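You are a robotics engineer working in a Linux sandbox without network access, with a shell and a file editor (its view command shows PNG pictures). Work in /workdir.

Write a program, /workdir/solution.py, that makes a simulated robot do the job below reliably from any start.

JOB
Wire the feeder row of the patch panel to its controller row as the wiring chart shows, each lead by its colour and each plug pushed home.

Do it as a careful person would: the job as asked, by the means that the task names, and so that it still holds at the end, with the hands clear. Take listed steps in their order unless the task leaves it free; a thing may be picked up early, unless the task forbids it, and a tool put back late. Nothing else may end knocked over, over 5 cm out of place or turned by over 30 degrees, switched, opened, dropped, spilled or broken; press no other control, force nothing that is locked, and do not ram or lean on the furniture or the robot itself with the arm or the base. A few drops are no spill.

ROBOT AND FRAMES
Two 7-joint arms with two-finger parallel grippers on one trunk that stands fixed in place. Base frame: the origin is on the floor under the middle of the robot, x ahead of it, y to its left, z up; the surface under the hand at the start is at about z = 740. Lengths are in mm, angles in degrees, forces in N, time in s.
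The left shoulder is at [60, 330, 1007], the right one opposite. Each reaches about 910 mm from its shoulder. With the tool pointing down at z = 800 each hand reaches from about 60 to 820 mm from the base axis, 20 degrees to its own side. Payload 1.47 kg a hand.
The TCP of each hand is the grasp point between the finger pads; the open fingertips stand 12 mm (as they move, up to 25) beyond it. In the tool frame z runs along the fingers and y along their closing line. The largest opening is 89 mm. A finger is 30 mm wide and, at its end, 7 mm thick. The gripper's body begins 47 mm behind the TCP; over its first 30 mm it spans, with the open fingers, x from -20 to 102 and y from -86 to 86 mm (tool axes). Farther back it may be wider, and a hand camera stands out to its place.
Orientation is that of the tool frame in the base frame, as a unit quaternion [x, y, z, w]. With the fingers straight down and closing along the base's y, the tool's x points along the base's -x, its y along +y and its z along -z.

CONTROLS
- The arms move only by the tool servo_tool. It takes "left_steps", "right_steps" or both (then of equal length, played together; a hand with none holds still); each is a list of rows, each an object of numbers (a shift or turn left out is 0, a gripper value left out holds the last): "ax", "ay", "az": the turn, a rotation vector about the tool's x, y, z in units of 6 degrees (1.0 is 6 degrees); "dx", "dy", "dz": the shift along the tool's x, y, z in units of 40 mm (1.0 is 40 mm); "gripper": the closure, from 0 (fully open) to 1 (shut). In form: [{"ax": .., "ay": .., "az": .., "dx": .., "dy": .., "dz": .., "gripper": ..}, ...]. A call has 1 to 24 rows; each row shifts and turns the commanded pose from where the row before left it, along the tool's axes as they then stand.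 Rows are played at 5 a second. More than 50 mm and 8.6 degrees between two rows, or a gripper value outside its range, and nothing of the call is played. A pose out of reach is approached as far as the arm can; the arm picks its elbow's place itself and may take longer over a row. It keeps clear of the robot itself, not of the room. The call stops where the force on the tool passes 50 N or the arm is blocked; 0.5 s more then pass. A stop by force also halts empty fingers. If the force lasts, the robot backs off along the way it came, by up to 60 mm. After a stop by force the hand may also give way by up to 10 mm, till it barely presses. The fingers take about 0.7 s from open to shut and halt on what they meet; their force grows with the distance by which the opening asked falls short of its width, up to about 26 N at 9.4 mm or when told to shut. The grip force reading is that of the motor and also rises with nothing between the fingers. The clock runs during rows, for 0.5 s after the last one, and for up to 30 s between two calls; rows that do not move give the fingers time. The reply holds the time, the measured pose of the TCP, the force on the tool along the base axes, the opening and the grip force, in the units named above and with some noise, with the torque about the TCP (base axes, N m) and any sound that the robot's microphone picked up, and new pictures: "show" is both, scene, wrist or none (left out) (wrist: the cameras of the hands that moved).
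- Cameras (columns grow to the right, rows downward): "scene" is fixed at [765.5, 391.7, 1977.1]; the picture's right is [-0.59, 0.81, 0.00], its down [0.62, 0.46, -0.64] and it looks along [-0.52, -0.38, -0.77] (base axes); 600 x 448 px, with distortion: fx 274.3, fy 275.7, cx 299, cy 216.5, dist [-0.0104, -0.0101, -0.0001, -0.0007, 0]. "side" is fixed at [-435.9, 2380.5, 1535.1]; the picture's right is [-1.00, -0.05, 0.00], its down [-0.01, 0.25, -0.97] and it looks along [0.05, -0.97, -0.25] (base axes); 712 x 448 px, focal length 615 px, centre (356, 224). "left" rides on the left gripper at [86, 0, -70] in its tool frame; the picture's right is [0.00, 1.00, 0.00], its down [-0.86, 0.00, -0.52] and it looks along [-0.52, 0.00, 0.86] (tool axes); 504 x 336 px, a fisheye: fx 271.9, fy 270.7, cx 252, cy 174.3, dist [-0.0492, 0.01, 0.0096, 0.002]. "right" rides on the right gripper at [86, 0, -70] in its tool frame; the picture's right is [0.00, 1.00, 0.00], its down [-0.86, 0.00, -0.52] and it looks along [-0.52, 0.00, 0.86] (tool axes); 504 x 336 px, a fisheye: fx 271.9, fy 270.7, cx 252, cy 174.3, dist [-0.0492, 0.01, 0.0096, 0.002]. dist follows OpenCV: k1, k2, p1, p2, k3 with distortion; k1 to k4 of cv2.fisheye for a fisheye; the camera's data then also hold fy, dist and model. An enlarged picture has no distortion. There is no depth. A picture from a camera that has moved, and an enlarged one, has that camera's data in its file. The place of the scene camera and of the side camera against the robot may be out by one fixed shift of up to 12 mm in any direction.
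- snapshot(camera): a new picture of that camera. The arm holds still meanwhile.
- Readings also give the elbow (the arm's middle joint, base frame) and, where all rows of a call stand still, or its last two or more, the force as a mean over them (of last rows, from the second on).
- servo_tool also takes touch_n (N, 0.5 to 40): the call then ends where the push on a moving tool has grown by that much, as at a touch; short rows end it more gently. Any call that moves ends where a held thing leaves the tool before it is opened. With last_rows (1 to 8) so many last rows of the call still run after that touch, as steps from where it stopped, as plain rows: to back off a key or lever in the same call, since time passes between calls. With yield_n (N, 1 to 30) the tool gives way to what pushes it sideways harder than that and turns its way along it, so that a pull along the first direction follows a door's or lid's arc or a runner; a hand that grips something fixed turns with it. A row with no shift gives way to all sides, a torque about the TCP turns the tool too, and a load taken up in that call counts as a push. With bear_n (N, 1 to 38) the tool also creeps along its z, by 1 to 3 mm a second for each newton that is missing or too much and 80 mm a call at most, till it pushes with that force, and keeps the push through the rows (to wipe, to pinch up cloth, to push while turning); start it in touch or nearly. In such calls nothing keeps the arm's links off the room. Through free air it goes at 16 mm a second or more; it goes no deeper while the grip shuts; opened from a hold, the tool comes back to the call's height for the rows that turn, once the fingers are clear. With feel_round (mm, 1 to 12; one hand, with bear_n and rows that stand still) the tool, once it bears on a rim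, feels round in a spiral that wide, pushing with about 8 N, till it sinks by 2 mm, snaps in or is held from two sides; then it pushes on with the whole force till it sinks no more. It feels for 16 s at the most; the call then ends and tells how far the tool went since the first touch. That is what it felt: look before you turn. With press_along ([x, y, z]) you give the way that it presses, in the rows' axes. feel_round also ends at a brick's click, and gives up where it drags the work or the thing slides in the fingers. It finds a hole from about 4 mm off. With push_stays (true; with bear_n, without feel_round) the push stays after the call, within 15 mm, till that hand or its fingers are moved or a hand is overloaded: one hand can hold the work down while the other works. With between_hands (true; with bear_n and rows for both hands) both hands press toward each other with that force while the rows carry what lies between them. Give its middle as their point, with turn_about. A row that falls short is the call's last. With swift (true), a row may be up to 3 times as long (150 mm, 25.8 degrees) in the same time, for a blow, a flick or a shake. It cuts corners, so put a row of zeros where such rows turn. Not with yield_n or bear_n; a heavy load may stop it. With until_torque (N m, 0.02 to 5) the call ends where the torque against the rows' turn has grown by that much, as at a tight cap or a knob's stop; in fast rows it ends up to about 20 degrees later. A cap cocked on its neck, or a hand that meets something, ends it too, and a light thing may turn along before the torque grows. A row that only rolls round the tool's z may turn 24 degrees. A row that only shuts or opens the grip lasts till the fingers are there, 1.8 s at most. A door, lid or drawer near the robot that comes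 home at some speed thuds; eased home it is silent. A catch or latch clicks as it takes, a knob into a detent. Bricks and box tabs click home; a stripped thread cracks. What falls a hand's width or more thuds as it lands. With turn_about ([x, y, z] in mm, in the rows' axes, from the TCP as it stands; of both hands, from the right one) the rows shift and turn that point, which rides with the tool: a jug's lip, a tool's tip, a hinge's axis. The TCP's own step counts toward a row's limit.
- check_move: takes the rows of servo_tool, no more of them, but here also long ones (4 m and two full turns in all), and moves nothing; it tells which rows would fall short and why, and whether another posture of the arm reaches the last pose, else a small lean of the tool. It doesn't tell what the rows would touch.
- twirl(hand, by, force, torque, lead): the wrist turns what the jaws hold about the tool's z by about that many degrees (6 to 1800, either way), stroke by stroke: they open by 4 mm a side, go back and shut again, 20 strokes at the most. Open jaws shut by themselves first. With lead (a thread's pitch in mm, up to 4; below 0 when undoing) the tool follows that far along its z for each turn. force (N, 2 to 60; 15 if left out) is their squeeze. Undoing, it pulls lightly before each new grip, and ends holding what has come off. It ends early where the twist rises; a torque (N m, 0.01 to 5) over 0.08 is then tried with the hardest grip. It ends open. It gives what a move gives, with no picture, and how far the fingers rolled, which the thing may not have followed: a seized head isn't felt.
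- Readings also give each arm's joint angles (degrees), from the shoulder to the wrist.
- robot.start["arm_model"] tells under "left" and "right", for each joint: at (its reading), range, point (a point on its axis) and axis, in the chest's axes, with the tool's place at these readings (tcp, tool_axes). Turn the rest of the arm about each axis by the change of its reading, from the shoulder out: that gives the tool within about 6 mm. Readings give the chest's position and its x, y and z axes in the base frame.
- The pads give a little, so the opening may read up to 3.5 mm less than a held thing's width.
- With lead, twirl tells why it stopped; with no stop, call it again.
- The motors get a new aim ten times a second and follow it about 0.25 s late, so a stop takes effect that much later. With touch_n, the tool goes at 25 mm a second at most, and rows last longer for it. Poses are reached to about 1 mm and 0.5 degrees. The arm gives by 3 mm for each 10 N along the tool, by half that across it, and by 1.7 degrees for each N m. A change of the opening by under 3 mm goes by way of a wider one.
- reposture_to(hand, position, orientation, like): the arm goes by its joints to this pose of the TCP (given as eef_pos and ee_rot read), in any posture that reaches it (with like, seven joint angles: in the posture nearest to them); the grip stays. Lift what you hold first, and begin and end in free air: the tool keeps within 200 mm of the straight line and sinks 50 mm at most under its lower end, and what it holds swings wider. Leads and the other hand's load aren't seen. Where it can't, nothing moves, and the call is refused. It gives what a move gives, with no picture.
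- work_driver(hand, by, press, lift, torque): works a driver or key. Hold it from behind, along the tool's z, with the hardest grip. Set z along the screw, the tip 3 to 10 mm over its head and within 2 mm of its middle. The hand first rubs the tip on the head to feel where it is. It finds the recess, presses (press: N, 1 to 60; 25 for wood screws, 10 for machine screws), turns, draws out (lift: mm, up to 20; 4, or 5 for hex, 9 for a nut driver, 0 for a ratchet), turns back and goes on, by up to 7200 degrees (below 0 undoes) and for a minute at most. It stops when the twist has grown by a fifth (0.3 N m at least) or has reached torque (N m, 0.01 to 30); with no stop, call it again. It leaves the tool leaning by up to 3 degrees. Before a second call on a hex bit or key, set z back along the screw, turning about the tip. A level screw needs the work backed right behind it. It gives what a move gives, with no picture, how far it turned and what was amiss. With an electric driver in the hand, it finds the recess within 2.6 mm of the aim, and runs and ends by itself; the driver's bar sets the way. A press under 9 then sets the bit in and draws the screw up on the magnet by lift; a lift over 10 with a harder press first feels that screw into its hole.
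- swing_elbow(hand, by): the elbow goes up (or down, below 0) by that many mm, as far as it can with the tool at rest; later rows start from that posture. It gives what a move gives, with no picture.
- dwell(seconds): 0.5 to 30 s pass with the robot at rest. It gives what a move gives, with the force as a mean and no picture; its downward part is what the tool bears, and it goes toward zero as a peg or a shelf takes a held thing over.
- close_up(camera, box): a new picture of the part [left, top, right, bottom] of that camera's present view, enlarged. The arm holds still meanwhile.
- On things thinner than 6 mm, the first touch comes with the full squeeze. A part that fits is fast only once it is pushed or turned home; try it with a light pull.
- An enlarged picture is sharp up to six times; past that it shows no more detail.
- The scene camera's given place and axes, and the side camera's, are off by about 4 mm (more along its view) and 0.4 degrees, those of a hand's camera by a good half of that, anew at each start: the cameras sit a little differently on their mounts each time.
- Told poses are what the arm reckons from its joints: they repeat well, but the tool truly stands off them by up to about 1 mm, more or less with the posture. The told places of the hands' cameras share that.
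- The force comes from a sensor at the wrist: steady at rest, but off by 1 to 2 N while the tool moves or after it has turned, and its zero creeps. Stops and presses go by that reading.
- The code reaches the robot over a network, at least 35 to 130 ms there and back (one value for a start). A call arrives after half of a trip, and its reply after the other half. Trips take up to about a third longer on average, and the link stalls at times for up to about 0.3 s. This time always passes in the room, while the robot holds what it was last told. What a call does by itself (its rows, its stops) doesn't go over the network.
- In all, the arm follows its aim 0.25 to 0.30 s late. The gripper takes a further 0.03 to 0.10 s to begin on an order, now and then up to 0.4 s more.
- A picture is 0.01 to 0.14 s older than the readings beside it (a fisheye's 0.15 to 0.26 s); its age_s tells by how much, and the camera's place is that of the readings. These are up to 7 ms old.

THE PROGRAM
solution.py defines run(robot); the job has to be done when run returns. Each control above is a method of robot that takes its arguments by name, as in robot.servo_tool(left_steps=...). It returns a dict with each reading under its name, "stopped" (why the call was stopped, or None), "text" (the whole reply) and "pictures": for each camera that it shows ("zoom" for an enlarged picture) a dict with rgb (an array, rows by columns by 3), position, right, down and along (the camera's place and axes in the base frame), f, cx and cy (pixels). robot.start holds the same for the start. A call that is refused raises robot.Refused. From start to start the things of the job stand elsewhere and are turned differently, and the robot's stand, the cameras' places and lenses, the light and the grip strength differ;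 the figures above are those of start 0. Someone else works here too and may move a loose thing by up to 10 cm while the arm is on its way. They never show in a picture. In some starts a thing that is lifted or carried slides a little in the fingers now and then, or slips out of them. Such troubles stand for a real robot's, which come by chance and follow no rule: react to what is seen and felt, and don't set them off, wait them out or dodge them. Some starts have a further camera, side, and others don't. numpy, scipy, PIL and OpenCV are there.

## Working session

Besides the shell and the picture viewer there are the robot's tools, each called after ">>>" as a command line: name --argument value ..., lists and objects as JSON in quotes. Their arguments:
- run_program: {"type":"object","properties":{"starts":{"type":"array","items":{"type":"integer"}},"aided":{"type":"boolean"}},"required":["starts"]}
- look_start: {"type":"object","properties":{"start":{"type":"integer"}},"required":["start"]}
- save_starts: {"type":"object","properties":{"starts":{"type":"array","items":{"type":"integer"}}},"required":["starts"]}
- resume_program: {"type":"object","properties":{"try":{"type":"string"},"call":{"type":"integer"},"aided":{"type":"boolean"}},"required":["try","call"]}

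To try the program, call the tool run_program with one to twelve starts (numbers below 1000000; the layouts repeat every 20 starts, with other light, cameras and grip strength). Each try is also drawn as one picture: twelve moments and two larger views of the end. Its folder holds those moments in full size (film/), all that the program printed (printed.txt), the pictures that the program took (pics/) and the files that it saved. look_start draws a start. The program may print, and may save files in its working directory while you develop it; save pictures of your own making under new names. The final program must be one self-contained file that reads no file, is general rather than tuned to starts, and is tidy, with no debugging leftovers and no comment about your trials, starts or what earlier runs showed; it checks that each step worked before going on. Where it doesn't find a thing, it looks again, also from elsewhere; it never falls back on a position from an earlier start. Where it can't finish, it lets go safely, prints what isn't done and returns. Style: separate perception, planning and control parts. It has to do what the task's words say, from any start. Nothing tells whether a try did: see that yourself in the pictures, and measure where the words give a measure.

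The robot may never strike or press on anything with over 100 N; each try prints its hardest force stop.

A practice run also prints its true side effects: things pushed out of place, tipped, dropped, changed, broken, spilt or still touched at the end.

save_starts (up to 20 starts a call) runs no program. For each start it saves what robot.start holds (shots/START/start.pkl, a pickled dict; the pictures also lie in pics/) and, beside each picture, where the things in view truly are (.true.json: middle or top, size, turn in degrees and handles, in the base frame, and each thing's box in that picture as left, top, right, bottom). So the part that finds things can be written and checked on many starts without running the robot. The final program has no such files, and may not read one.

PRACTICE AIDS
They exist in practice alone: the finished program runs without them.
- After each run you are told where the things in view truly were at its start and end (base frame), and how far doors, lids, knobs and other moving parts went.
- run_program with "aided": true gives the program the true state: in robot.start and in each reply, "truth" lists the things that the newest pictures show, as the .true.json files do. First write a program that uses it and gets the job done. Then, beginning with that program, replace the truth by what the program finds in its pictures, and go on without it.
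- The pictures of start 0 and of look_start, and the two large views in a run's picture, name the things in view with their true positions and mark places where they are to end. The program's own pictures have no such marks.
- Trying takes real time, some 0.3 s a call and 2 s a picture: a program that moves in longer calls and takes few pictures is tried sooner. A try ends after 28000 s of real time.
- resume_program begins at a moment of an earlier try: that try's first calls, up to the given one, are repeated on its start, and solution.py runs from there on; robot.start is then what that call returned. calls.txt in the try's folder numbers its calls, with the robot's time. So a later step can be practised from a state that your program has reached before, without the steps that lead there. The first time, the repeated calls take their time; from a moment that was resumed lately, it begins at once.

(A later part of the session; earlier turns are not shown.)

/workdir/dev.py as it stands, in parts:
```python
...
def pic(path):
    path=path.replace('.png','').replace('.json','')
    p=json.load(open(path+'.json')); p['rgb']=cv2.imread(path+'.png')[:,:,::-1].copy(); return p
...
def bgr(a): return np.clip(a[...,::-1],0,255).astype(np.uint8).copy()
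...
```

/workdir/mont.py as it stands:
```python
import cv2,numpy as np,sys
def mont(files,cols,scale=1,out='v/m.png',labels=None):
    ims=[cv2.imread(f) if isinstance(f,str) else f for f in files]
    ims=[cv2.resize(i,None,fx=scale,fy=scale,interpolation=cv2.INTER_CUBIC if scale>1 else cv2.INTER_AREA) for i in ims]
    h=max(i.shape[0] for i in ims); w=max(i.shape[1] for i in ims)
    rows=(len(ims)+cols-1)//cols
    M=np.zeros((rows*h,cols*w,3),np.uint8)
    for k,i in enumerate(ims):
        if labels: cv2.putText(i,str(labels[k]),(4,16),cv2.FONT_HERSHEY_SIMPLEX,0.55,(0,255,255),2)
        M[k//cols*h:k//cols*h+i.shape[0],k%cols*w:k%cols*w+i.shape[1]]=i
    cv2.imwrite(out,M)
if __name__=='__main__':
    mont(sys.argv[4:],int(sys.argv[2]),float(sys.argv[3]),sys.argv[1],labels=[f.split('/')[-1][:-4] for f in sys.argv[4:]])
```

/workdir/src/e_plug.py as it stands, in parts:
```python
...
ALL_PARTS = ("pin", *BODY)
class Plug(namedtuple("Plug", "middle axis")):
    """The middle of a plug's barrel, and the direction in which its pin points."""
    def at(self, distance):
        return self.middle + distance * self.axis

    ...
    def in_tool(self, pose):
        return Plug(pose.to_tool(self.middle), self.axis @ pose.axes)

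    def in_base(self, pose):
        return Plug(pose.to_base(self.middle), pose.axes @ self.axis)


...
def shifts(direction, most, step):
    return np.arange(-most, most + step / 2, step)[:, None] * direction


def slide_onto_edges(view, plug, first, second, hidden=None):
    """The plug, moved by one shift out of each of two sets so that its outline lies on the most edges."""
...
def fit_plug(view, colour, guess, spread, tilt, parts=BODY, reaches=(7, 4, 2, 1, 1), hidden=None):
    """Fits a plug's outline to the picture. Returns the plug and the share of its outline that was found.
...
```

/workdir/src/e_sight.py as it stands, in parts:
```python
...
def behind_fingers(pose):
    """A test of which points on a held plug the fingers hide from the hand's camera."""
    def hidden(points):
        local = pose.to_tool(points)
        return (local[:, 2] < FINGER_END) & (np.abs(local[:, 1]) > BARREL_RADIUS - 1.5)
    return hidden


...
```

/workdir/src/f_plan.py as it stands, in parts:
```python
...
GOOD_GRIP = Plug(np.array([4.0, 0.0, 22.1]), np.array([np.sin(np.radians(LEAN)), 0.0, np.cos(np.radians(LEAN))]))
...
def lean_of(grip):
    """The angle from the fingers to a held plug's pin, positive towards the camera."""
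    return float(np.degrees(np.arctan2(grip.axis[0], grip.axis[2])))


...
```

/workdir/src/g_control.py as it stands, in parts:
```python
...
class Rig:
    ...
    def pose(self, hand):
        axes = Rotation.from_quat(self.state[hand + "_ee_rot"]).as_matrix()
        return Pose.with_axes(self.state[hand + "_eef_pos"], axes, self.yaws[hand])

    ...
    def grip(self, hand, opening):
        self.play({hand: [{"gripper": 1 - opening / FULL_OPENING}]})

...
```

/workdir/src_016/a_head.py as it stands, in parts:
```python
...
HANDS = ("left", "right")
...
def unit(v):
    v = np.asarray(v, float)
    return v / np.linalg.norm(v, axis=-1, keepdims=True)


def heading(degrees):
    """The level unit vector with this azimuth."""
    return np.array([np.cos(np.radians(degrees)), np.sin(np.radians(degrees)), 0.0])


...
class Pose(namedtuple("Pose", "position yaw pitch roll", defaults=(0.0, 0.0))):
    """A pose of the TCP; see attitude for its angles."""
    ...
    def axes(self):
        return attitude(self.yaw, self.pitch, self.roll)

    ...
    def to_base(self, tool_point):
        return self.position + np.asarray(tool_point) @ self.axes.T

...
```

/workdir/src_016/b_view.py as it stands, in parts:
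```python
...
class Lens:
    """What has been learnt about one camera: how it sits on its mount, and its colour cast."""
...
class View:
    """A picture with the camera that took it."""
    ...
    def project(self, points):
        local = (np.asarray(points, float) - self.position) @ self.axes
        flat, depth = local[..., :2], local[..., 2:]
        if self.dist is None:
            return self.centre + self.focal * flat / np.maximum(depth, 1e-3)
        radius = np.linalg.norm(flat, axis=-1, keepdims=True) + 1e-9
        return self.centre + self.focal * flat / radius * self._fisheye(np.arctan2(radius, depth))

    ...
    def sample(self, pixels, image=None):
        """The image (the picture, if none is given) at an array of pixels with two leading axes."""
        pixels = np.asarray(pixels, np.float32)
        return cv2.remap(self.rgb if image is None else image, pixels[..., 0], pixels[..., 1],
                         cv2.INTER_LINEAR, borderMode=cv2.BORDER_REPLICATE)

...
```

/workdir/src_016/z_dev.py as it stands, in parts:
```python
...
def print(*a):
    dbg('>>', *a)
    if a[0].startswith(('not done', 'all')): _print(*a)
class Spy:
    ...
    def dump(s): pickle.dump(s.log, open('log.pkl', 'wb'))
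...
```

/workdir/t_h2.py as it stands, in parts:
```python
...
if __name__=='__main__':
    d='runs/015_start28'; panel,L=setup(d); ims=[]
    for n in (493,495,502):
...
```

View /workdir/v/a.png

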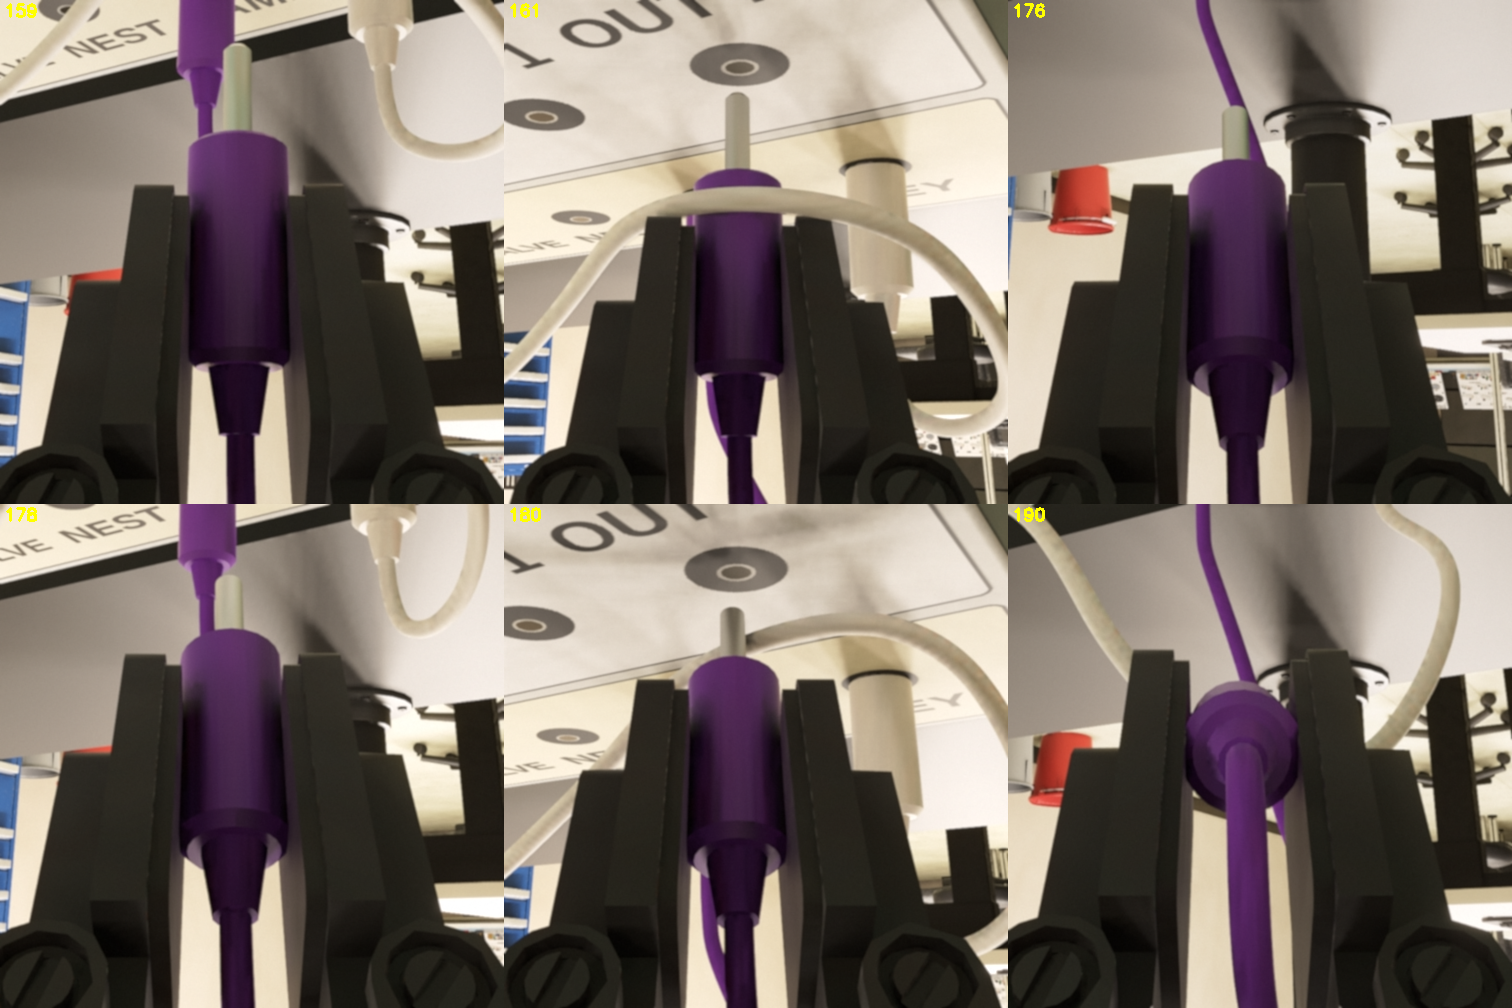

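```bash
cd /workdir && python3 t_ins.py 21 > /dev/null; cat t_fit.py | head -40; cat > t_rim.py <<'P'
from dev import *
def load(run): return pickle.load(open(f'ins{run}.pkl','rb'))
def hv(c,h):
    L=Lens(); L.mount,L.gain=c['lens']; return View(pic(h['file']),L),Pose(*h['pose']),Plug(*h['grip'])
def crop(view,plug,k=2.5,circles=True):
    im=np.clip((view.rgb/255)**0.6*255,0,255); im=cv2.resize(bgr(im),None,fx=k,fy=k,interpolation=cv2.INTER_CUBIC)
    a=np.linspace(0,2*np.pi,36,endpoint=False); circ=np.column_stack([np.cos(a),np.sin(a)])@plug.across
    for d,r in ((-14.5,7),(-16,5.5),(-24,2.65)):
        for p in view.project(plug.at(d)+r*circ): cv2.circle(im,tuple(int(round(x)) for x in (p+0.5)*k-0.5),1,(0,255,255),-1)
    c=(view.project(plug.at(-18))*k).astype(int); im=np.pad(im,((200,200),(200,200),(0,0)))
    return im[c[1]+200-140:c[1]+200+140,c[0]+200-160:c[0]+200+160]
if __name__=='__main__':
    C=load(21); rng=np.random.default_rng(0); ims=[];lab=[]
    for i in rng.choice(len(C),20,replace=False):
        c=C[i]; h=c['held'][-1]; v,pose,g=hv(c,h); ims.append(crop(v,g.in_base(pose))); lab.append(f"{c['d'][-3:]} {h['n']} {lean_of(g):.0f}")
    mont(ims,5,1.0,'v/a.png',lab)
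P
python3 t_rim.py
```

```text
from dev import *
import time
from multiprocessing import Pool
C=pickle.load(open('ins15.pkl','rb'))
def lens(c):
    L=Lens(); L.mount,L.gain=c['lens']; return L
def fitB(view,grip,pose,depths,sx=2,tilt=0.1,prior=0.0):
    x,y,z=pose.axes.T; plug,hidden=grip.in_base(pose),behind_fingers(pose); ray=unit(plug.middle-view.position)
    shifts=np.array([a*y+b*plug.axis for a in np.arange(-3,3.1,0.3) for b in np.arange(-9,9.1,0.3)])
    fits=[]
    for t in depths:
        g=slide_onto_edges(view,Plug(plug.middle+t*ray,plug.axis),ALL_PARTS,shifts,hidden)
        p,s=fit_plug(view,None,g,[sx*x,0.7*y,sx*z],[tilt*y,0.02*x],ALL_PARTS,(2,1.2,0.8,0.6),hidden)
        fits.append((s-prior*abs(t),p,s))
    _,p,s=max(fits,key=lambda f:f[0]); return p.in_tool(pose),s
def fitC(view,grip,pose,sx=3,tilt=0.1,reaches=(1.2,0.8,0.6,0.6)):
    x,y,z=pose.axes.T; plug,hidden=grip.in_base(pose),behind_fingers(pose); ray=unit(plug.middle-view.position)
    g=slide_onto_edges(view,plug,ALL_PARTS,np.array([a*y+b*plug.axis for a in np.arange(-3,3.1,0.3) for b in np.arange(-9,9.1,0.3)]),hidden)
    ray=unit(g.middle-view.position)
    g=slide_onto_edges(view,g,ALL_PARTS,np.array([a*ray+b*plug.axis for a in np.arange(-8,8.1,0.7) for b in np.arange(-3,3.1,0.2)]),hidden)
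    p,s=fit_plug(view,None,g,[sx*x,0.7*y,sx*z],[tilt*y,0.02*x],ALL_PARTS,reaches,hidden)
    return p.in_tool(pose),s
V={'old':refine_held,'B':lambda v,g,p:fitB(v,g,p,(-4,0,4),3),'B.05':lambda v,g,p:fitB(v,g,p,(-4,0,4),3,0.04),'C':fitC,'C.04':lambda v,g,p:fitC(v,g,p,3,0.04)}
def one(c):
    out={}; st=c['steps'][1] if c['steps'][1:] and c['steps'][1][0]=='felt' else c['steps'][0]; pose=Pose(*st[4])
    views=[View(pic(h['file']),lens(c)) for h in c['held']]
    for k,f in V.items():
        g=GOOD_GRIP
        for h,v in zip(c['held'],views):
            g2,s=f(v,g,Pose(*h['pose']))
            if s>0.5: g=g2
        out[k]=((pose.to_base(g.tip)-c['hole'])@heading(pose.yaw),lean_of(g),s)
    return out
if __name__=='__main__':
    S=[c for c in C if len(c['held'])==3 and c['held'][-1]['sup']>0.5 and c['steps'][1:] and c['steps'][1][1]>3.5]
    S=[c for i,c in enumerate(S) if c['steps'][1][0]=='felt' or i%3==0]
    t=time.time(); R=Pool(2).map(one,S); print(len(S),time.time()-t)
    felt=np.array([c['steps'][1][0]=='felt' for c in S])
    for k in V:
        a=np.array([r[k] for r in R]); print(k,'felt',a[felt,0].mean().round(2),a[felt,0].std().round(2),np.sort(np.abs(a[felt,0]))[-4:],'direct',a[~felt,0].mean().round(2),a[~felt,0].std().round(2),np.sort(np.abs(a[~felt,0]))[-3:],'lean',a[:,1].mean().round(1),a[:,1].std().round(1),'sup',a[:,2].mean().round(2),a[:,2].min().round(2))
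```

View /workdir/v/a.png

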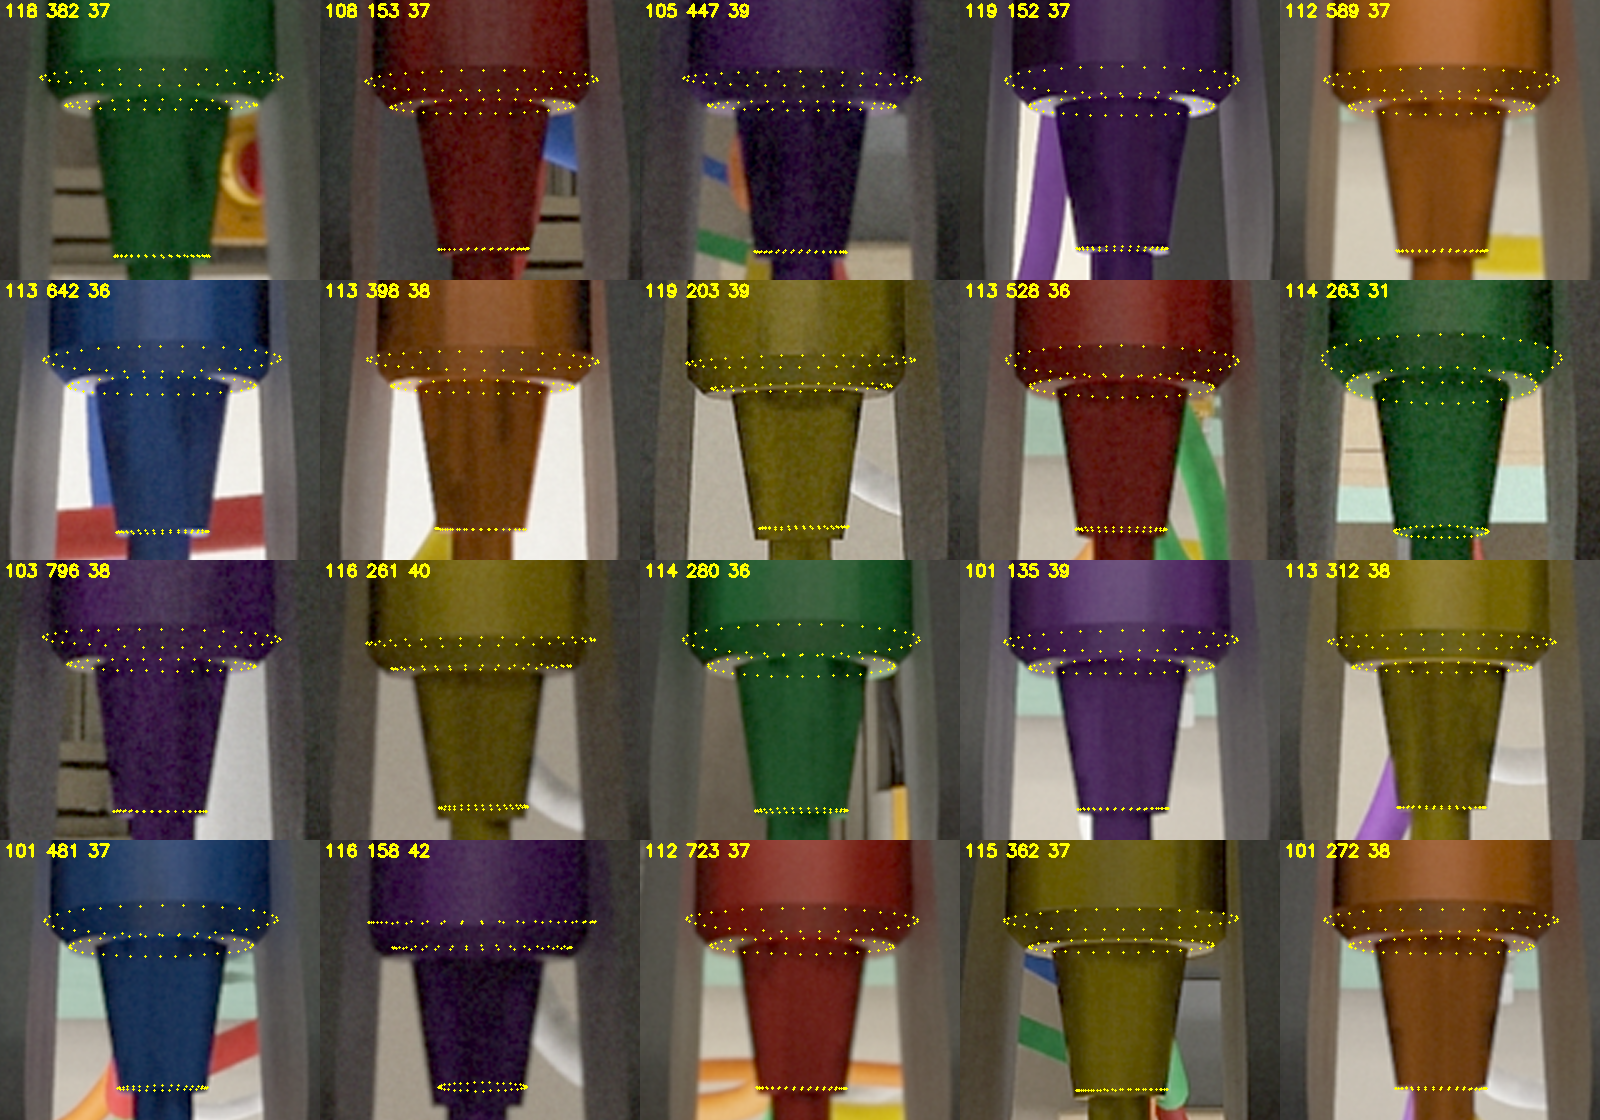

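```bash
cd /workdir && cat > t_fit2.py <<'P'
import dev
from dev import *
import time
from multiprocessing import Pool
from t_rim import load,hv
_outline=dev.outline
def rims(view,plug):
    eye=view.position-plug.middle
    front=unit(eye-(eye@plug.axis)*plug.axis); side=np.cross(plug.axis,front)
    P=[];N=[]
    for d,r in ((-14.5,7),(-16,5.5)):
        a=np.arcsin(np.arange(-5,5.1,0.7)/r)[:,None]
        pts=plug.at(d)+r*(np.cos(a)*front+np.sin(a)*side)
        t=view.project(pts+0.01*(np.cos(a)*side-np.sin(a)*front))-view.project(pts)
        P.append(pts);N.append(unit(t[:,::-1]*[1,-1]))
    return np.concatenate(P),np.concatenate(N)
RIM=[False]
def outline2(view,plug,parts,hidden=None):
    p,n,o=_outline(view,plug,parts,hidden)
    if RIM[0]:
        a,b=rims(view,plug); p=np.concatenate([p,a]); n=np.concatenate([n,b]); o=np.concatenate([o,['rim']*len(a)])
    return p,n,o
dev.outline=outline2
def edge_score(view,plug,hidden,smooth):
    points,normals,_=outline2(view,plug,ALL_PARTS,hidden); px=view.project(points)[None]
    step=view.sample(px+1.5*normals,smooth)-view.sample(px-1.5*normals,smooth)
    return float(np.minimum(np.linalg.norm(step,axis=-1)/0.2,1).mean())
def multi(view,grip,pose,rim,turns,tilt=0.1,pen=0.002):
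    RIM[0]=rim
    x,y,z=pose.axes.T; plug,hidden=grip.in_base(pose),behind_fingers(pose); fits=[]
    smooth=np.log(cv2.GaussianBlur(view.rgb,(0,0),1.2)+20)
    for t in turns:
        g=Plug(plug.middle,Rotation.from_rotvec(t*y,degrees=True).apply(plug.axis))
        g=slide_onto_edges(view,g,shifts(y,3,0.3),shifts(g.axis,9,0.3),hidden)
        g=slide_onto_edges(view,g,shifts(unit(g.middle-view.position),8,0.7),shifts(g.axis,3,0.2),hidden)
        p,s=fit_plug(view,None,g,[3*x,0.7*y,3*z],[tilt*y,0.02*x],ALL_PARTS,(1.2,0.8,0.6,0.6),hidden)
        fits.append((edge_score(view,p,hidden,smooth)-pen*abs(t),p,s))
    RIM[0]=False
    _,p,s=max(fits,key=lambda f:f[0]); return p.in_tool(pose),s
V={'old':lambda v,g,p:multi(v,g,p,False,(0,)),'rim':lambda v,g,p:multi(v,g,p,True,(0,)),
   'rimM':lambda v,g,p:multi(v,g,p,True,(0,-7,7,-15),0.1),
   'M':lambda v,g,p:multi(v,g,p,False,(0,-7,7,-15),0.1)}
def one(c):
    out={}; st=c['steps'][1] if c['steps'][1:] and c['steps'][1][0]=='felt' else c['steps'][0]; pose=Pose(*st[4])
    v,hp,_=hv(c,c['held'][-1]); g0=Plug(*c['held'][-2]['grip']) if len(c['held'])>1 else GOOD_GRIP
    for k,f in V.items():
        g,s=f(v,g0,hp)
        out[k]=((pose.to_base(g.tip)-c['hole'])@heading(pose.yaw),lean_of(g),s,g.middle[0],g.middle[2],-pose.pitch)
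    return out
if __name__=='__main__':
    C=load(15)+load(16)+load(21)
    S=[c for c in C if c['held'][-1]['sup']>0.5 and c['steps'][1:] and c['steps'][1][1]>3.5 and not (c['d'].endswith('015_start28') and c['col']=='white')]
    t=time.time(); R=Pool(2).map(one,S); print(len(S),time.time()-t)
    pickle.dump((S,R),open('fit2.pkl','wb'))
    felt=np.array([c['steps'][1][0]=='felt' for c in S]); grp=np.array([c['d']+c['hand'] for c in S])
    for k in V:
        a=np.array([r[k] for r in R]); e=a[:,0].copy()
        for g in set(grp): e[grp==g]-=np.median(e[grp==g])
        print(k,'felt',felt.sum(),a[felt,0].mean().round(2),a[felt,0].std().round(2),'direct',a[~felt,0].mean().round(2),a[~felt,0].std().round(2),'within',e.std().round(2),np.sort(np.abs(e))[-4:],'lean',a[:,1].mean().round(1),a[:,1].std().round(1),'sup',a[:,2].mean().round(2),a[:,2].min().round(2))
P
timeout 570 python3 t_fit2.py
```

```text
539 234.8882327079773
old felt 159 -0.83 1.55 direct -0.18 0.68 within 0.9 [4.19 4.61 5.19 5.25] lean 37.3 1.6 sup 0.88 0.67
rim felt 159 -1.0 1.34 direct -0.42 0.82 within 0.95 [5.4  5.64 6.05 6.62] lean 36.3 1.8 sup 0.83 0.6
rimM felt 159 -0.98 1.69 direct -0.47 0.9 within 1.12 [ 6.44  6.53  6.91 12.71] lean 36.4 2.7 sup 0.83 0.64
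M felt 159 -0.84 1.67 direct -0.19 0.73 within 0.97 [4.7  5.25 6.02 6.84] lean 37.3 2.0 sup 0.88 0.62
```

```bash
cd /workdir && cat > t_fit3.py <<'P'
from t_fit2 import *
S,R=pickle.load(open('fit2.pkl','rb'))
idx=[i for i,r in enumerate(R) if abs(r['rim'][0])>3.0 or abs(r['old'][0])>3.0 or abs(r['rimM'][0])>3.5]
ims=[];lab=[]
for i in idx:
    c=S[i];r=R[i]; print(c['d'][5:],c['col'],c['row'],c['held'][-1]['n'],c['steps'][1][0],'d%.1f'%c['steps'][1][1],' '.join('%s e%.1f l%.0f s%.2f|'%(k,*r[k][:3]) for k in r),'ok' if c['gap'] else 'FAIL', len(c['steps']))
e=np.array([r['old'][0] for r in R]); felt=np.array([c['steps'][1][0]=='felt' for c in S])
print(np.histogram(e[felt],np.arange(-5,5.1,0.5))[0])
for row in (0,1):
  for hand in HANDS:
    m=np.array([c['row']==row and c['hand']==hand for c in S]); 
    side=np.array([ (c['steps'][1][3] if c['steps'][1][0]=='felt' else c['steps'][0][3])@heading(c['held'][-1]['pose'][1]+90) for c in S])
    print(row,hand,m.sum(),'felt',felt[m].mean().round(2),'u felt',np.median(e[m&felt]).round(2),'direct',np.median(e[m&~felt]).round(2),'v felt',np.median(side[m&felt]).round(2),side[m&felt].std().round(2),'v direct',np.median(side[m&~felt]).round(2))
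P
python3 t_fit3.py
```

```text
015_start23 green 0 200 pushed d10.1 old e-4.3 l35 s0.91| rim e-3.1 l35 s0.80| rimM e-3.1 l35 s0.80| M e-4.3 l35 s0.91| ok 6
015_start23 green 1 230 felt d15.0 old e-3.8 l39 s0.77| rim e-2.0 l37 s0.71| rimM e-2.0 l37 s0.71| M e-3.8 l39 s0.77| ok 4
015_start27 yellow 1 342 felt d10.4 old e0.2 l37 s0.84| rim e0.3 l38 s0.78| rimM e6.6 l47 s0.80| M e0.2 l37 s0.84| FAIL 6
015_start35 green 1 254 felt d15.9 old e-1.3 l38 s0.86| rim e-3.2 l35 s0.81| rimM e-1.5 l32 s0.81| M e-1.3 l38 s0.86| ok 4
016_start31 white 1 487 felt d15.4 old e-3.2 l41 s0.91| rim e-5.0 l38 s0.85| rimM e-5.0 l38 s0.85| M e-3.2 l41 s0.91| ok 5
016_start34 white 1 807 felt d14.5 old e-0.7 l40 s0.78| rim e3.3 l38 s0.64| rimM e-1.1 l33 s0.64| M e-0.7 l40 s0.78| ok 5
016_start36 yellow 0 558 felt d10.8 old e-4.4 l40 s0.79| rim e-2.0 l38 s0.77| rimM e-2.9 l43 s0.73| M e-4.4 l40 s0.79| ok 7
016_start36 blue 1 985 felt d11.9 old e-5.4 l35 s0.74| rim e-3.7 l34 s0.73| rimM e-3.7 l34 s0.73| M e-5.4 l35 s0.74| ok 9
016_start37 yellow 1 356 pushed d9.2 old e0.2 l38 s0.81| rim e4.4 l41 s0.65| rimM e5.7 l46 s0.74| M e0.2 l38 s0.81| ok 6
016_start43 yellow 1 738 pushed d9.0 old e0.9 l41 s0.88| rim e3.7 l42 s0.74| rimM e3.7 l42 s0.74| M e0.9 l41 s0.88| ok 6
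016_start45 purple 0 463 felt d14.2 old e-2.7 l32 s0.78| rim e-7.6 l32 s0.67| rimM e-5.0 l26 s0.77| M e-2.7 l32 s0.78| FAIL 5
016_start45 purple 0 519 felt d9.2 old e0.7 l32 s0.69| rim e-3.2 l29 s0.69| rimM e-3.2 l29 s0.69| M e0.7 l32 s0.69| FAIL 9
016_start49 green 1 233 pushed d9.3 old e-0.1 l33 s0.88| rim e5.3 l42 s0.73| rimM e6.4 l45 s0.74| M e-0.1 l33 s0.88| ok 7
021_start103 white 1 1078 felt d4.2 old e-5.5 l38 s0.78| rim e-5.2 l38 s0.74| rimM e-2.4 l50 s0.87| M e-1.9 l47 s0.76| ok 8
021_start108 blue 1 89 felt d10.6 old e-4.4 l41 s0.76| rim e-1.7 l40 s0.73| rimM e-1.7 l40 s0.73| M e-4.4 l41 s0.76| ok 7
021_start108 white 1 497 pushed d8.5 old e-0.2 l37 s0.89| rim e-0.5 l37 s0.73| rimM e5.4 l46 s0.70| M e-0.2 l37 s0.89| ok 6
021_start109 yellow 1 348 pushed d9.6 old e-1.0 l39 s0.78| rim e5.4 l40 s0.66| rimM e5.7 l47 s0.79| M e-1.0 l39 s0.78| ok 6
021_start112 purple 1 161 felt d7.0 old e2.1 l39 s0.78| rim e3.2 l38 s0.64| rimM e3.2 l38 s0.64| M e2.1 l39 s0.78| FAIL 11
021_start112 purple 1 180 felt d11.8 old e-4.6 l35 s0.81| rim e-3.8 l35 s0.60| rimM e-14.4 l17 s0.77| M e-8.5 l26 s0.83| FAIL 6
021_start112 yellow 1 541 felt d17.0 old e-5.8 l38 s0.85| rim e-5.7 l38 s0.83| rimM e-5.7 l38 s0.83| M e-5.8 l38 s0.85| ok 4
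021_start112 red 1 740 felt d13.5 old e-4.0 l38 s0.84| rim e-3.5 l38 s0.75| rimM e-3.5 l38 s0.75| M e-4.0 l38 s0.84| ok 6
021_start115 yellow 1 379 pushed d8.8 old e0.7 l36 s0.82| rim e5.5 l38 s0.62| rimM e1.0 l35 s0.78| M e0.7 l36 s0.82| ok 7
021_start116 white 0 92 felt d8.8 old e3.0 l38 s0.87| rim e1.6 l35 s0.81| rimM e1.6 l35 s0.81| M e3.0 l38 s0.87| ok 7
021_start118 blue 1 146 felt d16.8 old e-5.1 l40 s0.67| rim e-0.7 l40 s0.72| rimM e-0.7 l40 s0.72| M e-7.3 l28 s0.76| ok 4
021_start118 green 1 365 felt d8.3 old e-3.2 l36 s0.71| rim e-3.9 l32 s0.68| rimM e-1.3 l25 s0.86| M e-3.2 l36 s0.71| FAIL 9
021_start118 white 0 684 felt d11.6 old e-5.6 l41 s0.85| rim e-2.0 l39 s0.79| rimM e-2.0 l39 s0.79| M e-5.6 l41 s0.85| ok 6
[ 1  2  2  2  5 10 16 20 17 33 20 15  5  3  2  0  1  0  0  0]
0 left 84 felt 0.32 u felt 0.34 direct -0.2 v felt 0.07 0.3 v direct -0.04
0 right 195 felt 0.36 u felt -0.22 direct -0.29 v felt 0.06 0.3 v direct 0.1
1 left 176 felt 0.22 u felt -0.98 direct 0.09 v felt 0.03 0.2 v direct 0.01
1 right 84 felt 0.26 u felt -1.85 direct -0.04 v felt -0.09 0.24 v direct 0.04
```

```bash
cd /workdir && ls src && cat mk.sh && wc -l src/* && cat src/a_head.py src/b_view.py src/c_panel.py
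```

```text
a_head.py
b_view.py
c_panel.py
d_colour.py
e_plug.py
e_sight.py
f_plan.py
g_control.py
h_job.py
x_catch.py
x_data1.py
x_force.py
x_lim.py
x_rock.py
x_sweep.py
x_sweep2.py
z_dev.py
#!/bin/bash
# mk.sh [x-file] : development build;  mk.sh final : clean build
cd /workdir
if [ "$1" = final ]; then cat src/[a-w]_*.py > solution.py; else cat src/[a-w]_*.py $1 src/z_dev.py > solution.py; fi
python3 -m pyflakes solution.py 2>/dev/null | head; python3 -c "import ast;ast.parse(open('solution.py').read())"; wc -l solution.py
   93 src/a_head.py
  110 src/b_view.py
  119 src/c_panel.py
   35 src/d_colour.py
  169 src/e_plug.py
  187 src/e_sight.py
  205 src/f_plan.py
  131 src/g_control.py
  454 src/h_job.py
   41 src/x_catch.py
   26 src/x_data1.py
   11 src/x_force.py
    1 src/x_lim.py
   15 src/x_rock.py
   10 src/x_sweep.py
   26 src/x_sweep2.py
   44 src/z_dev.py
 1677 total
"""Wires the feeder row of a patch panel to its controller row as the chart shows.

Lengths are in mm and angles in degrees, in the base frame unless a name says otherwise.
"""
from collections import namedtuple

import cv2
import numpy as np
from scipy import ndimage
from scipy.optimize import least_squares, linear_sum_assignment
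from scipy.spatial.transform import Rotation

HANDS = ("left", "right")
OTHER = {"left": "right", "right": "left"}
SIDE = {"left": 1.0, "right": -1.0}
UP = np.array([0.0, 0.0, 1.0])

# The panel.
TABLE_HEIGHT = 740.0
PANEL_HEIGHT = 40.0
PANEL_HALF = np.array([66.0, 166.0])
FEEDER, CONTROLLER = 0, 1
COLUMNS = 7
SOCKET_PITCH = 45.0
ROW_GAP = 66.0
SOCKET_RADIUS = 8.5

# The hands.
FULL_OPENING = 88.8
FINGER_END = 25.0
FINGER_HALF_WIDTH = 15.0
CAMERA_IN_TOOL = np.array([86.0, 0.0, -70.0])


class Trouble(Exception):
    """A step did not work out."""


def unit(v):
    v = np.asarray(v, float)
    return v / np.linalg.norm(v, axis=-1, keepdims=True)


def heading(degrees):
    """The level unit vector with this azimuth."""
    return np.array([np.cos(np.radians(degrees)), np.sin(np.radians(degrees)), 0.0])


def azimuth(v):
    return float(np.degrees(np.arctan2(v[1], v[0])))


def unwrap(angle, near):
    return near + (angle - near + 180.0) % 360.0 - 180.0


def attitude(yaw, pitch, roll=0.0):
    """Tool axes. Yaw is the azimuth of the hand's camera, and at pitch 0 the fingers point down.

    With a positive pitch they point towards the camera's side; roll tips them to the left of it.
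    """
    turn = Rotation.from_euler("ZYX", [yaw, -pitch, roll], degrees=True).as_matrix()
    return turn * [1.0, -1.0, -1.0]


class Pose(namedtuple("Pose", "position yaw pitch roll", defaults=(0.0, 0.0))):
    """A pose of the TCP; see attitude for its angles."""

    @classmethod
    def placing(cls, tool_point, point, yaw, pitch=0.0, roll=0.0):
        """The pose that puts a point of the tool at a given place."""
        return cls(np.asarray(point, float) - attitude(yaw, pitch, roll) @ tool_point, yaw, pitch, roll)

    @classmethod
    def with_axes(cls, position, axes, near_yaw):
        yaw, pitch, roll = Rotation.from_matrix(axes * [1.0, -1.0, -1.0]).as_euler("ZYX", degrees=True)
        return cls(np.asarray(position, float), unwrap(yaw, near_yaw), -pitch, roll)

    @property
    def axes(self):
        return attitude(self.yaw, self.pitch, self.roll)

    def shifted(self, by):
        return self._replace(position=self.position + by)

    def to_base(self, tool_point):
        return self.position + np.asarray(tool_point) @ self.axes.T

    def to_tool(self, point):
        return (np.asarray(point) - self.position) @ self.axes

    def towards(self, other, share):
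        return Pose(*(a + (b - a) * share for a, b in zip(self, other)))


# --------------------------------------------------------------------------------------
# Perception: cameras
# --------------------------------------------------------------------------------------

class Lens:
    """What has been learnt about one camera: how it sits on its mount, and its colour cast."""

    def __init__(self):
        self.mount = np.zeros(6)
        self.gain = np.ones(3)


class View:
    """A picture with the camera that took it."""

    def __init__(self, picture, lens=None):
        lens = lens or Lens()
        self.picture = picture
        self.rgb = np.asarray(picture["rgb"], np.float32) * lens.gain.astype(np.float32)
        self.size = np.array(self.rgb.shape[1::-1])
        self.focal = np.array([picture["f"], picture.get("fy", picture["f"])], float)
        self.centre = np.array([picture["cx"], picture["cy"]], float)
        self.dist = picture["dist"] if picture.get("model") == "fisheye" else None
        self.remount(lens.mount)

    def remount(self, mount):
        axes = np.column_stack([self.picture[k] for k in ("right", "down", "along")]).astype(float)
        self.position = np.asarray(self.picture["position"], float) + axes @ mount[:3]
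        self.axes = axes @ Rotation.from_rotvec(mount[3:], degrees=True).as_matrix()

    def _fisheye(self, angle):
        return angle * np.polyval([*self.dist[3::-1], 1.0], angle ** 2)

    def project(self, points):
        local = (np.asarray(points, float) - self.position) @ self.axes
        flat, depth = local[..., :2], local[..., 2:]
        if self.dist is None:
            return self.centre + self.focal * flat / np.maximum(depth, 1e-3)
        radius = np.linalg.norm(flat, axis=-1, keepdims=True) + 1e-9
        return self.centre + self.focal * flat / radius * self._fisheye(np.arctan2(radius, depth))

    def ray(self, pixels):
        flat = (np.asarray(pixels, float) - self.centre) / self.focal
        radius = np.linalg.norm(flat, axis=-1, keepdims=True) + 1e-9
        angle = np.arctan(radius)
        if self.dist is not None:
            angle = radius.copy()
            for _ in range(8):
                angle = angle * radius / self._fisheye(angle)
        return np.concatenate([flat / radius * np.sin(angle), np.cos(angle)], -1) @ self.axes.T

    def on_level(self, pixels, height):
        ray = self.ray(pixels)
        return self.position + ray * (height - self.position[2]) / ray[..., 2:]

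    def inside(self, pixels, margin=1.0):
        return np.all((pixels >= margin) & (pixels <= self.size - 1 - margin), axis=-1)

    def sample(self, pixels, image=None):
        """The image (the picture, if none is given) at an array of pixels with two leading axes."""
        pixels = np.asarray(pixels, np.float32)
        return cv2.remap(self.rgb if image is None else image, pixels[..., 0], pixels[..., 1],
                         cv2.INTER_LINEAR, borderMode=cv2.BORDER_REPLICATE)

    def box_round(self, points, margin):
        """The square of the picture that shows these points, with a margin in pixels."""
        pixels = self.project(points).reshape(-1, 2)
        low, high = pixels.min(0), pixels.max(0)
        half = np.clip((high - low).max() / 2 + margin, 42, self.size[1] / 2)
        middle = np.clip((low + high) / 2, half, self.size - half)
        return [int(round(v)) for v in (*(middle - half), *(middle + half))]


class Map:
    """A picture redrawn on a plane, a pixel to a step; rows run along the first axis."""

    def __init__(self, view, middle, half, step=1.0, axes=((1, 0, 0), (0, 1, 0))):
        self.axes = np.array(axes, float) * step
        count = (2 * np.asarray(half) / step).astype(int) + 1
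        self.origin = np.asarray(middle, float) - (count - 1) / 2 @ self.axes
        self.points = self.place(np.moveaxis(np.indices(count), 0, -1))
        pixels = view.project(self.points)
        self.seen = view.inside(pixels)
        self.rgb = view.sample(pixels)

    def place(self, cells):
        return self.origin + np.asarray(cells, float) @ self.axes


def peaks(score, spacing, least, most):
    """Cells of the strongest local maxima, the best first."""
    cells = np.argwhere((score >= ndimage.maximum_filter(score, spacing)) & (score > least))
    return cells[np.argsort(-score[tuple(cells.T)])[:most]]


def ring_mean(image, inner, outer):
    radius = np.hypot(*(np.indices((2 * int(outer) + 1,) * 2) - int(outer)))
    kernel = ((radius >= inner) & (radius <= outer)).astype(np.float32)
    return cv2.filter2D(image, -1, kernel / kernel.sum())


def crest(values):
    """Where each row of values peaks, between its samples, and how high."""
    rows = np.arange(len(values))
    best = np.argmax(values[:, 1:-1], axis=1) + 1
    before, top, after = (values[rows, best + k] for k in (-1, 0, 1))
    bend = np.minimum(before - 2 * top + after, -1e-9)
    return best + np.clip(0.5 * (before - after) / bend, -1, 1), top


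# --------------------------------------------------------------------------------------
# Perception: the panel
# --------------------------------------------------------------------------------------

class Panel:
    """The panel's top. Its first axis points away from the robot, its second to the left."""

    def __init__(self, middle, yaw):
        self.middle, self.yaw = np.asarray(middle, float), yaw
        self.axes = np.array([heading(yaw), heading(yaw + 90), UP])
        self.top = self.middle[2]
        self.table = self.top - PANEL_HEIGHT
        rows, columns = np.indices((2, COLUMNS))
        self.sockets = self.place(np.stack(
            [(rows - 0.5) * ROW_GAP, ((COLUMNS - 1) / 2 - columns) * SOCKET_PITCH, 0 * rows], -1))

    def place(self, local):
        return self.middle + np.asarray(local, float) @ self.axes

    def local(self, points):
        return (np.asarray(points, float) - self.middle) @ self.axes.T

    def distance(self, points):
        """Level distance from the panel's walls, below 0 within them."""
        beyond = np.abs(self.local(points)[..., :2]) - PANEL_HALF
        return np.linalg.norm(np.maximum(beyond, 0), axis=-1) + np.minimum(beyond.max(-1), 0)

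    def level_under(self, point):
        return self.top if self.distance(point) < 0 else self.table


def find_panel(view):
    """The panel whose grid of sockets best explains the dark discs in the picture, or None."""
    height = TABLE_HEIGHT + PANEL_HEIGHT
    level = Map(view, (450, 0, height), (300, 450))
    grey = level.rgb.mean(-1)
    score = (1 - ring_mean(grey, 0, 7) / (ring_mean(grey, 11, 14) + 10)) * level.seen
    discs = level.place(peaks(score, 15, 0.3, 80))
    best, most = None, 10.0
    for first in discs:
        for second in discs:
            span = second - first
            gaps = round(np.linalg.norm(span) / SOCKET_PITCH)
            if not 3 <= gaps < COLUMNS or abs(np.linalg.norm(span) / gaps - SOCKET_PITCH) > 3 \
                    or span[1] <= abs(span[0]):
                continue
            offsets = Panel(np.zeros(3), azimuth(span) - 90).sockets * np.linalg.norm(span) / gaps / SOCKET_PITCH
            for anchor in offsets[:, gaps:].reshape(-1, 3):
                miss = np.linalg.norm((first - anchor + offsets)[..., None, :] - discs, axis=-1).min(-1)
                count = np.maximum(1 - (miss / 6) ** 2, 0).sum()
                if count > most:
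                    best, most = Panel(first - anchor, azimuth(span) - 90), count
    return best


def fit_socket(view, guess, search=6.0):
    """Middle and radius of a socket's dark disc on the level of the guess, or None."""
    level = Map(view, guess, (search + 14, search + 14), 0.5)
    grey = level.rgb.mean(-1)
    score = 1 - ring_mean(grey, 8, 16) / (ring_mean(grey, 20, 24) + 10)
    score[np.linalg.norm(level.points - guess, axis=-1) > search] = 0
    if score.max() < 0.25:
        return None
    middle = level.place(np.unravel_index(score.argmax(), score.shape))
    spokes = np.array([heading(a) for a in np.arange(0, 360, 5)])
    radii = np.arange(-3, 3.01, 0.1) + SOCKET_RADIUS
    design = np.column_stack([spokes[:, :2], np.ones(len(spokes))])
    for _ in range(2):
        pixels = view.project(middle + spokes[:, None] * radii[:, None])
        rise = ndimage.gaussian_filter1d(view.sample(pixels).mean(-1), 3, order=1, mode="nearest")
        where, strength = crest(rise)
        found = radii[0] + 0.1 * where
        usable = view.inside(pixels).all(1) & (strength > 0.25 * np.percentile(strength, 75))
        if usable.mean() < 0.6:
            return None
        fit = least_squares(lambda x: (design @ x - found)[usable], [0, 0, SOCKET_RADIUS],
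                            loss="cauchy", f_scale=0.15)
        middle = middle + [*fit.x[:2], 0]
    if np.sum(np.abs(fit.fun) < 0.5) < 0.55 * len(spokes) or abs(fit.x[2] - SOCKET_RADIUS) > 1.0:
        return None
    return middle, fit.x[2]


def sight_sockets(view, panel):
    """The pixel of each free socket that the picture shows, by row and column."""
    sights = {}
    for index in np.ndindex(2, COLUMNS):
        if view.inside(view.project(panel.sockets[index]), 10):
            disc = fit_socket(view, panel.sockets[index], 9.0)
            if disc is not None:
                sights[index] = view.project(disc[0])
    return sights


def calibrate(views, panel):
    """Fits the panel's place and both cameras' mounts to the sockets in views of (hand, View)."""
    sighted = [(hand, view, sight_sockets(view, panel)) for hand, view in views]
    sighted = [item for item in sighted if len(item[2]) >= 5]
    if any(sum(item[0] == hand for item in sighted) < 2 for hand in HANDS):
        return None
    spread = np.tile([2.5, 2.5, 5.0, 0.25, 0.25, 0.25], 2)

    def unpack(x):
        return Panel(x[:3], x[3]), dict(zip(HANDS, x[4:16].reshape(2, 6))), x[16:].reshape(-1, 3)

    def residuals(x):
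        trial, mounts, arm_errors = unpack(x)
        parts = [x[4:16] / spread, arm_errors.ravel() / 0.6]
        for (hand, view, sights), arm_error in zip(sighted, arm_errors):
            view.remount(mounts[hand])
            places = np.array([trial.sockets[index] for index in sights]) + arm_error
            parts.append((view.project(places) - list(sights.values())).ravel() / 0.3)
        return np.concatenate(parts)

    start = np.concatenate([panel.middle, [panel.yaw], np.zeros(12 + 3 * len(sighted))])
    fit = least_squares(residuals, start, loss="soft_l1", f_scale=2.0, x_scale="jac")
    return unpack(fit.x)[:2] if np.median(np.abs(fit.fun)) < 2 else None
```

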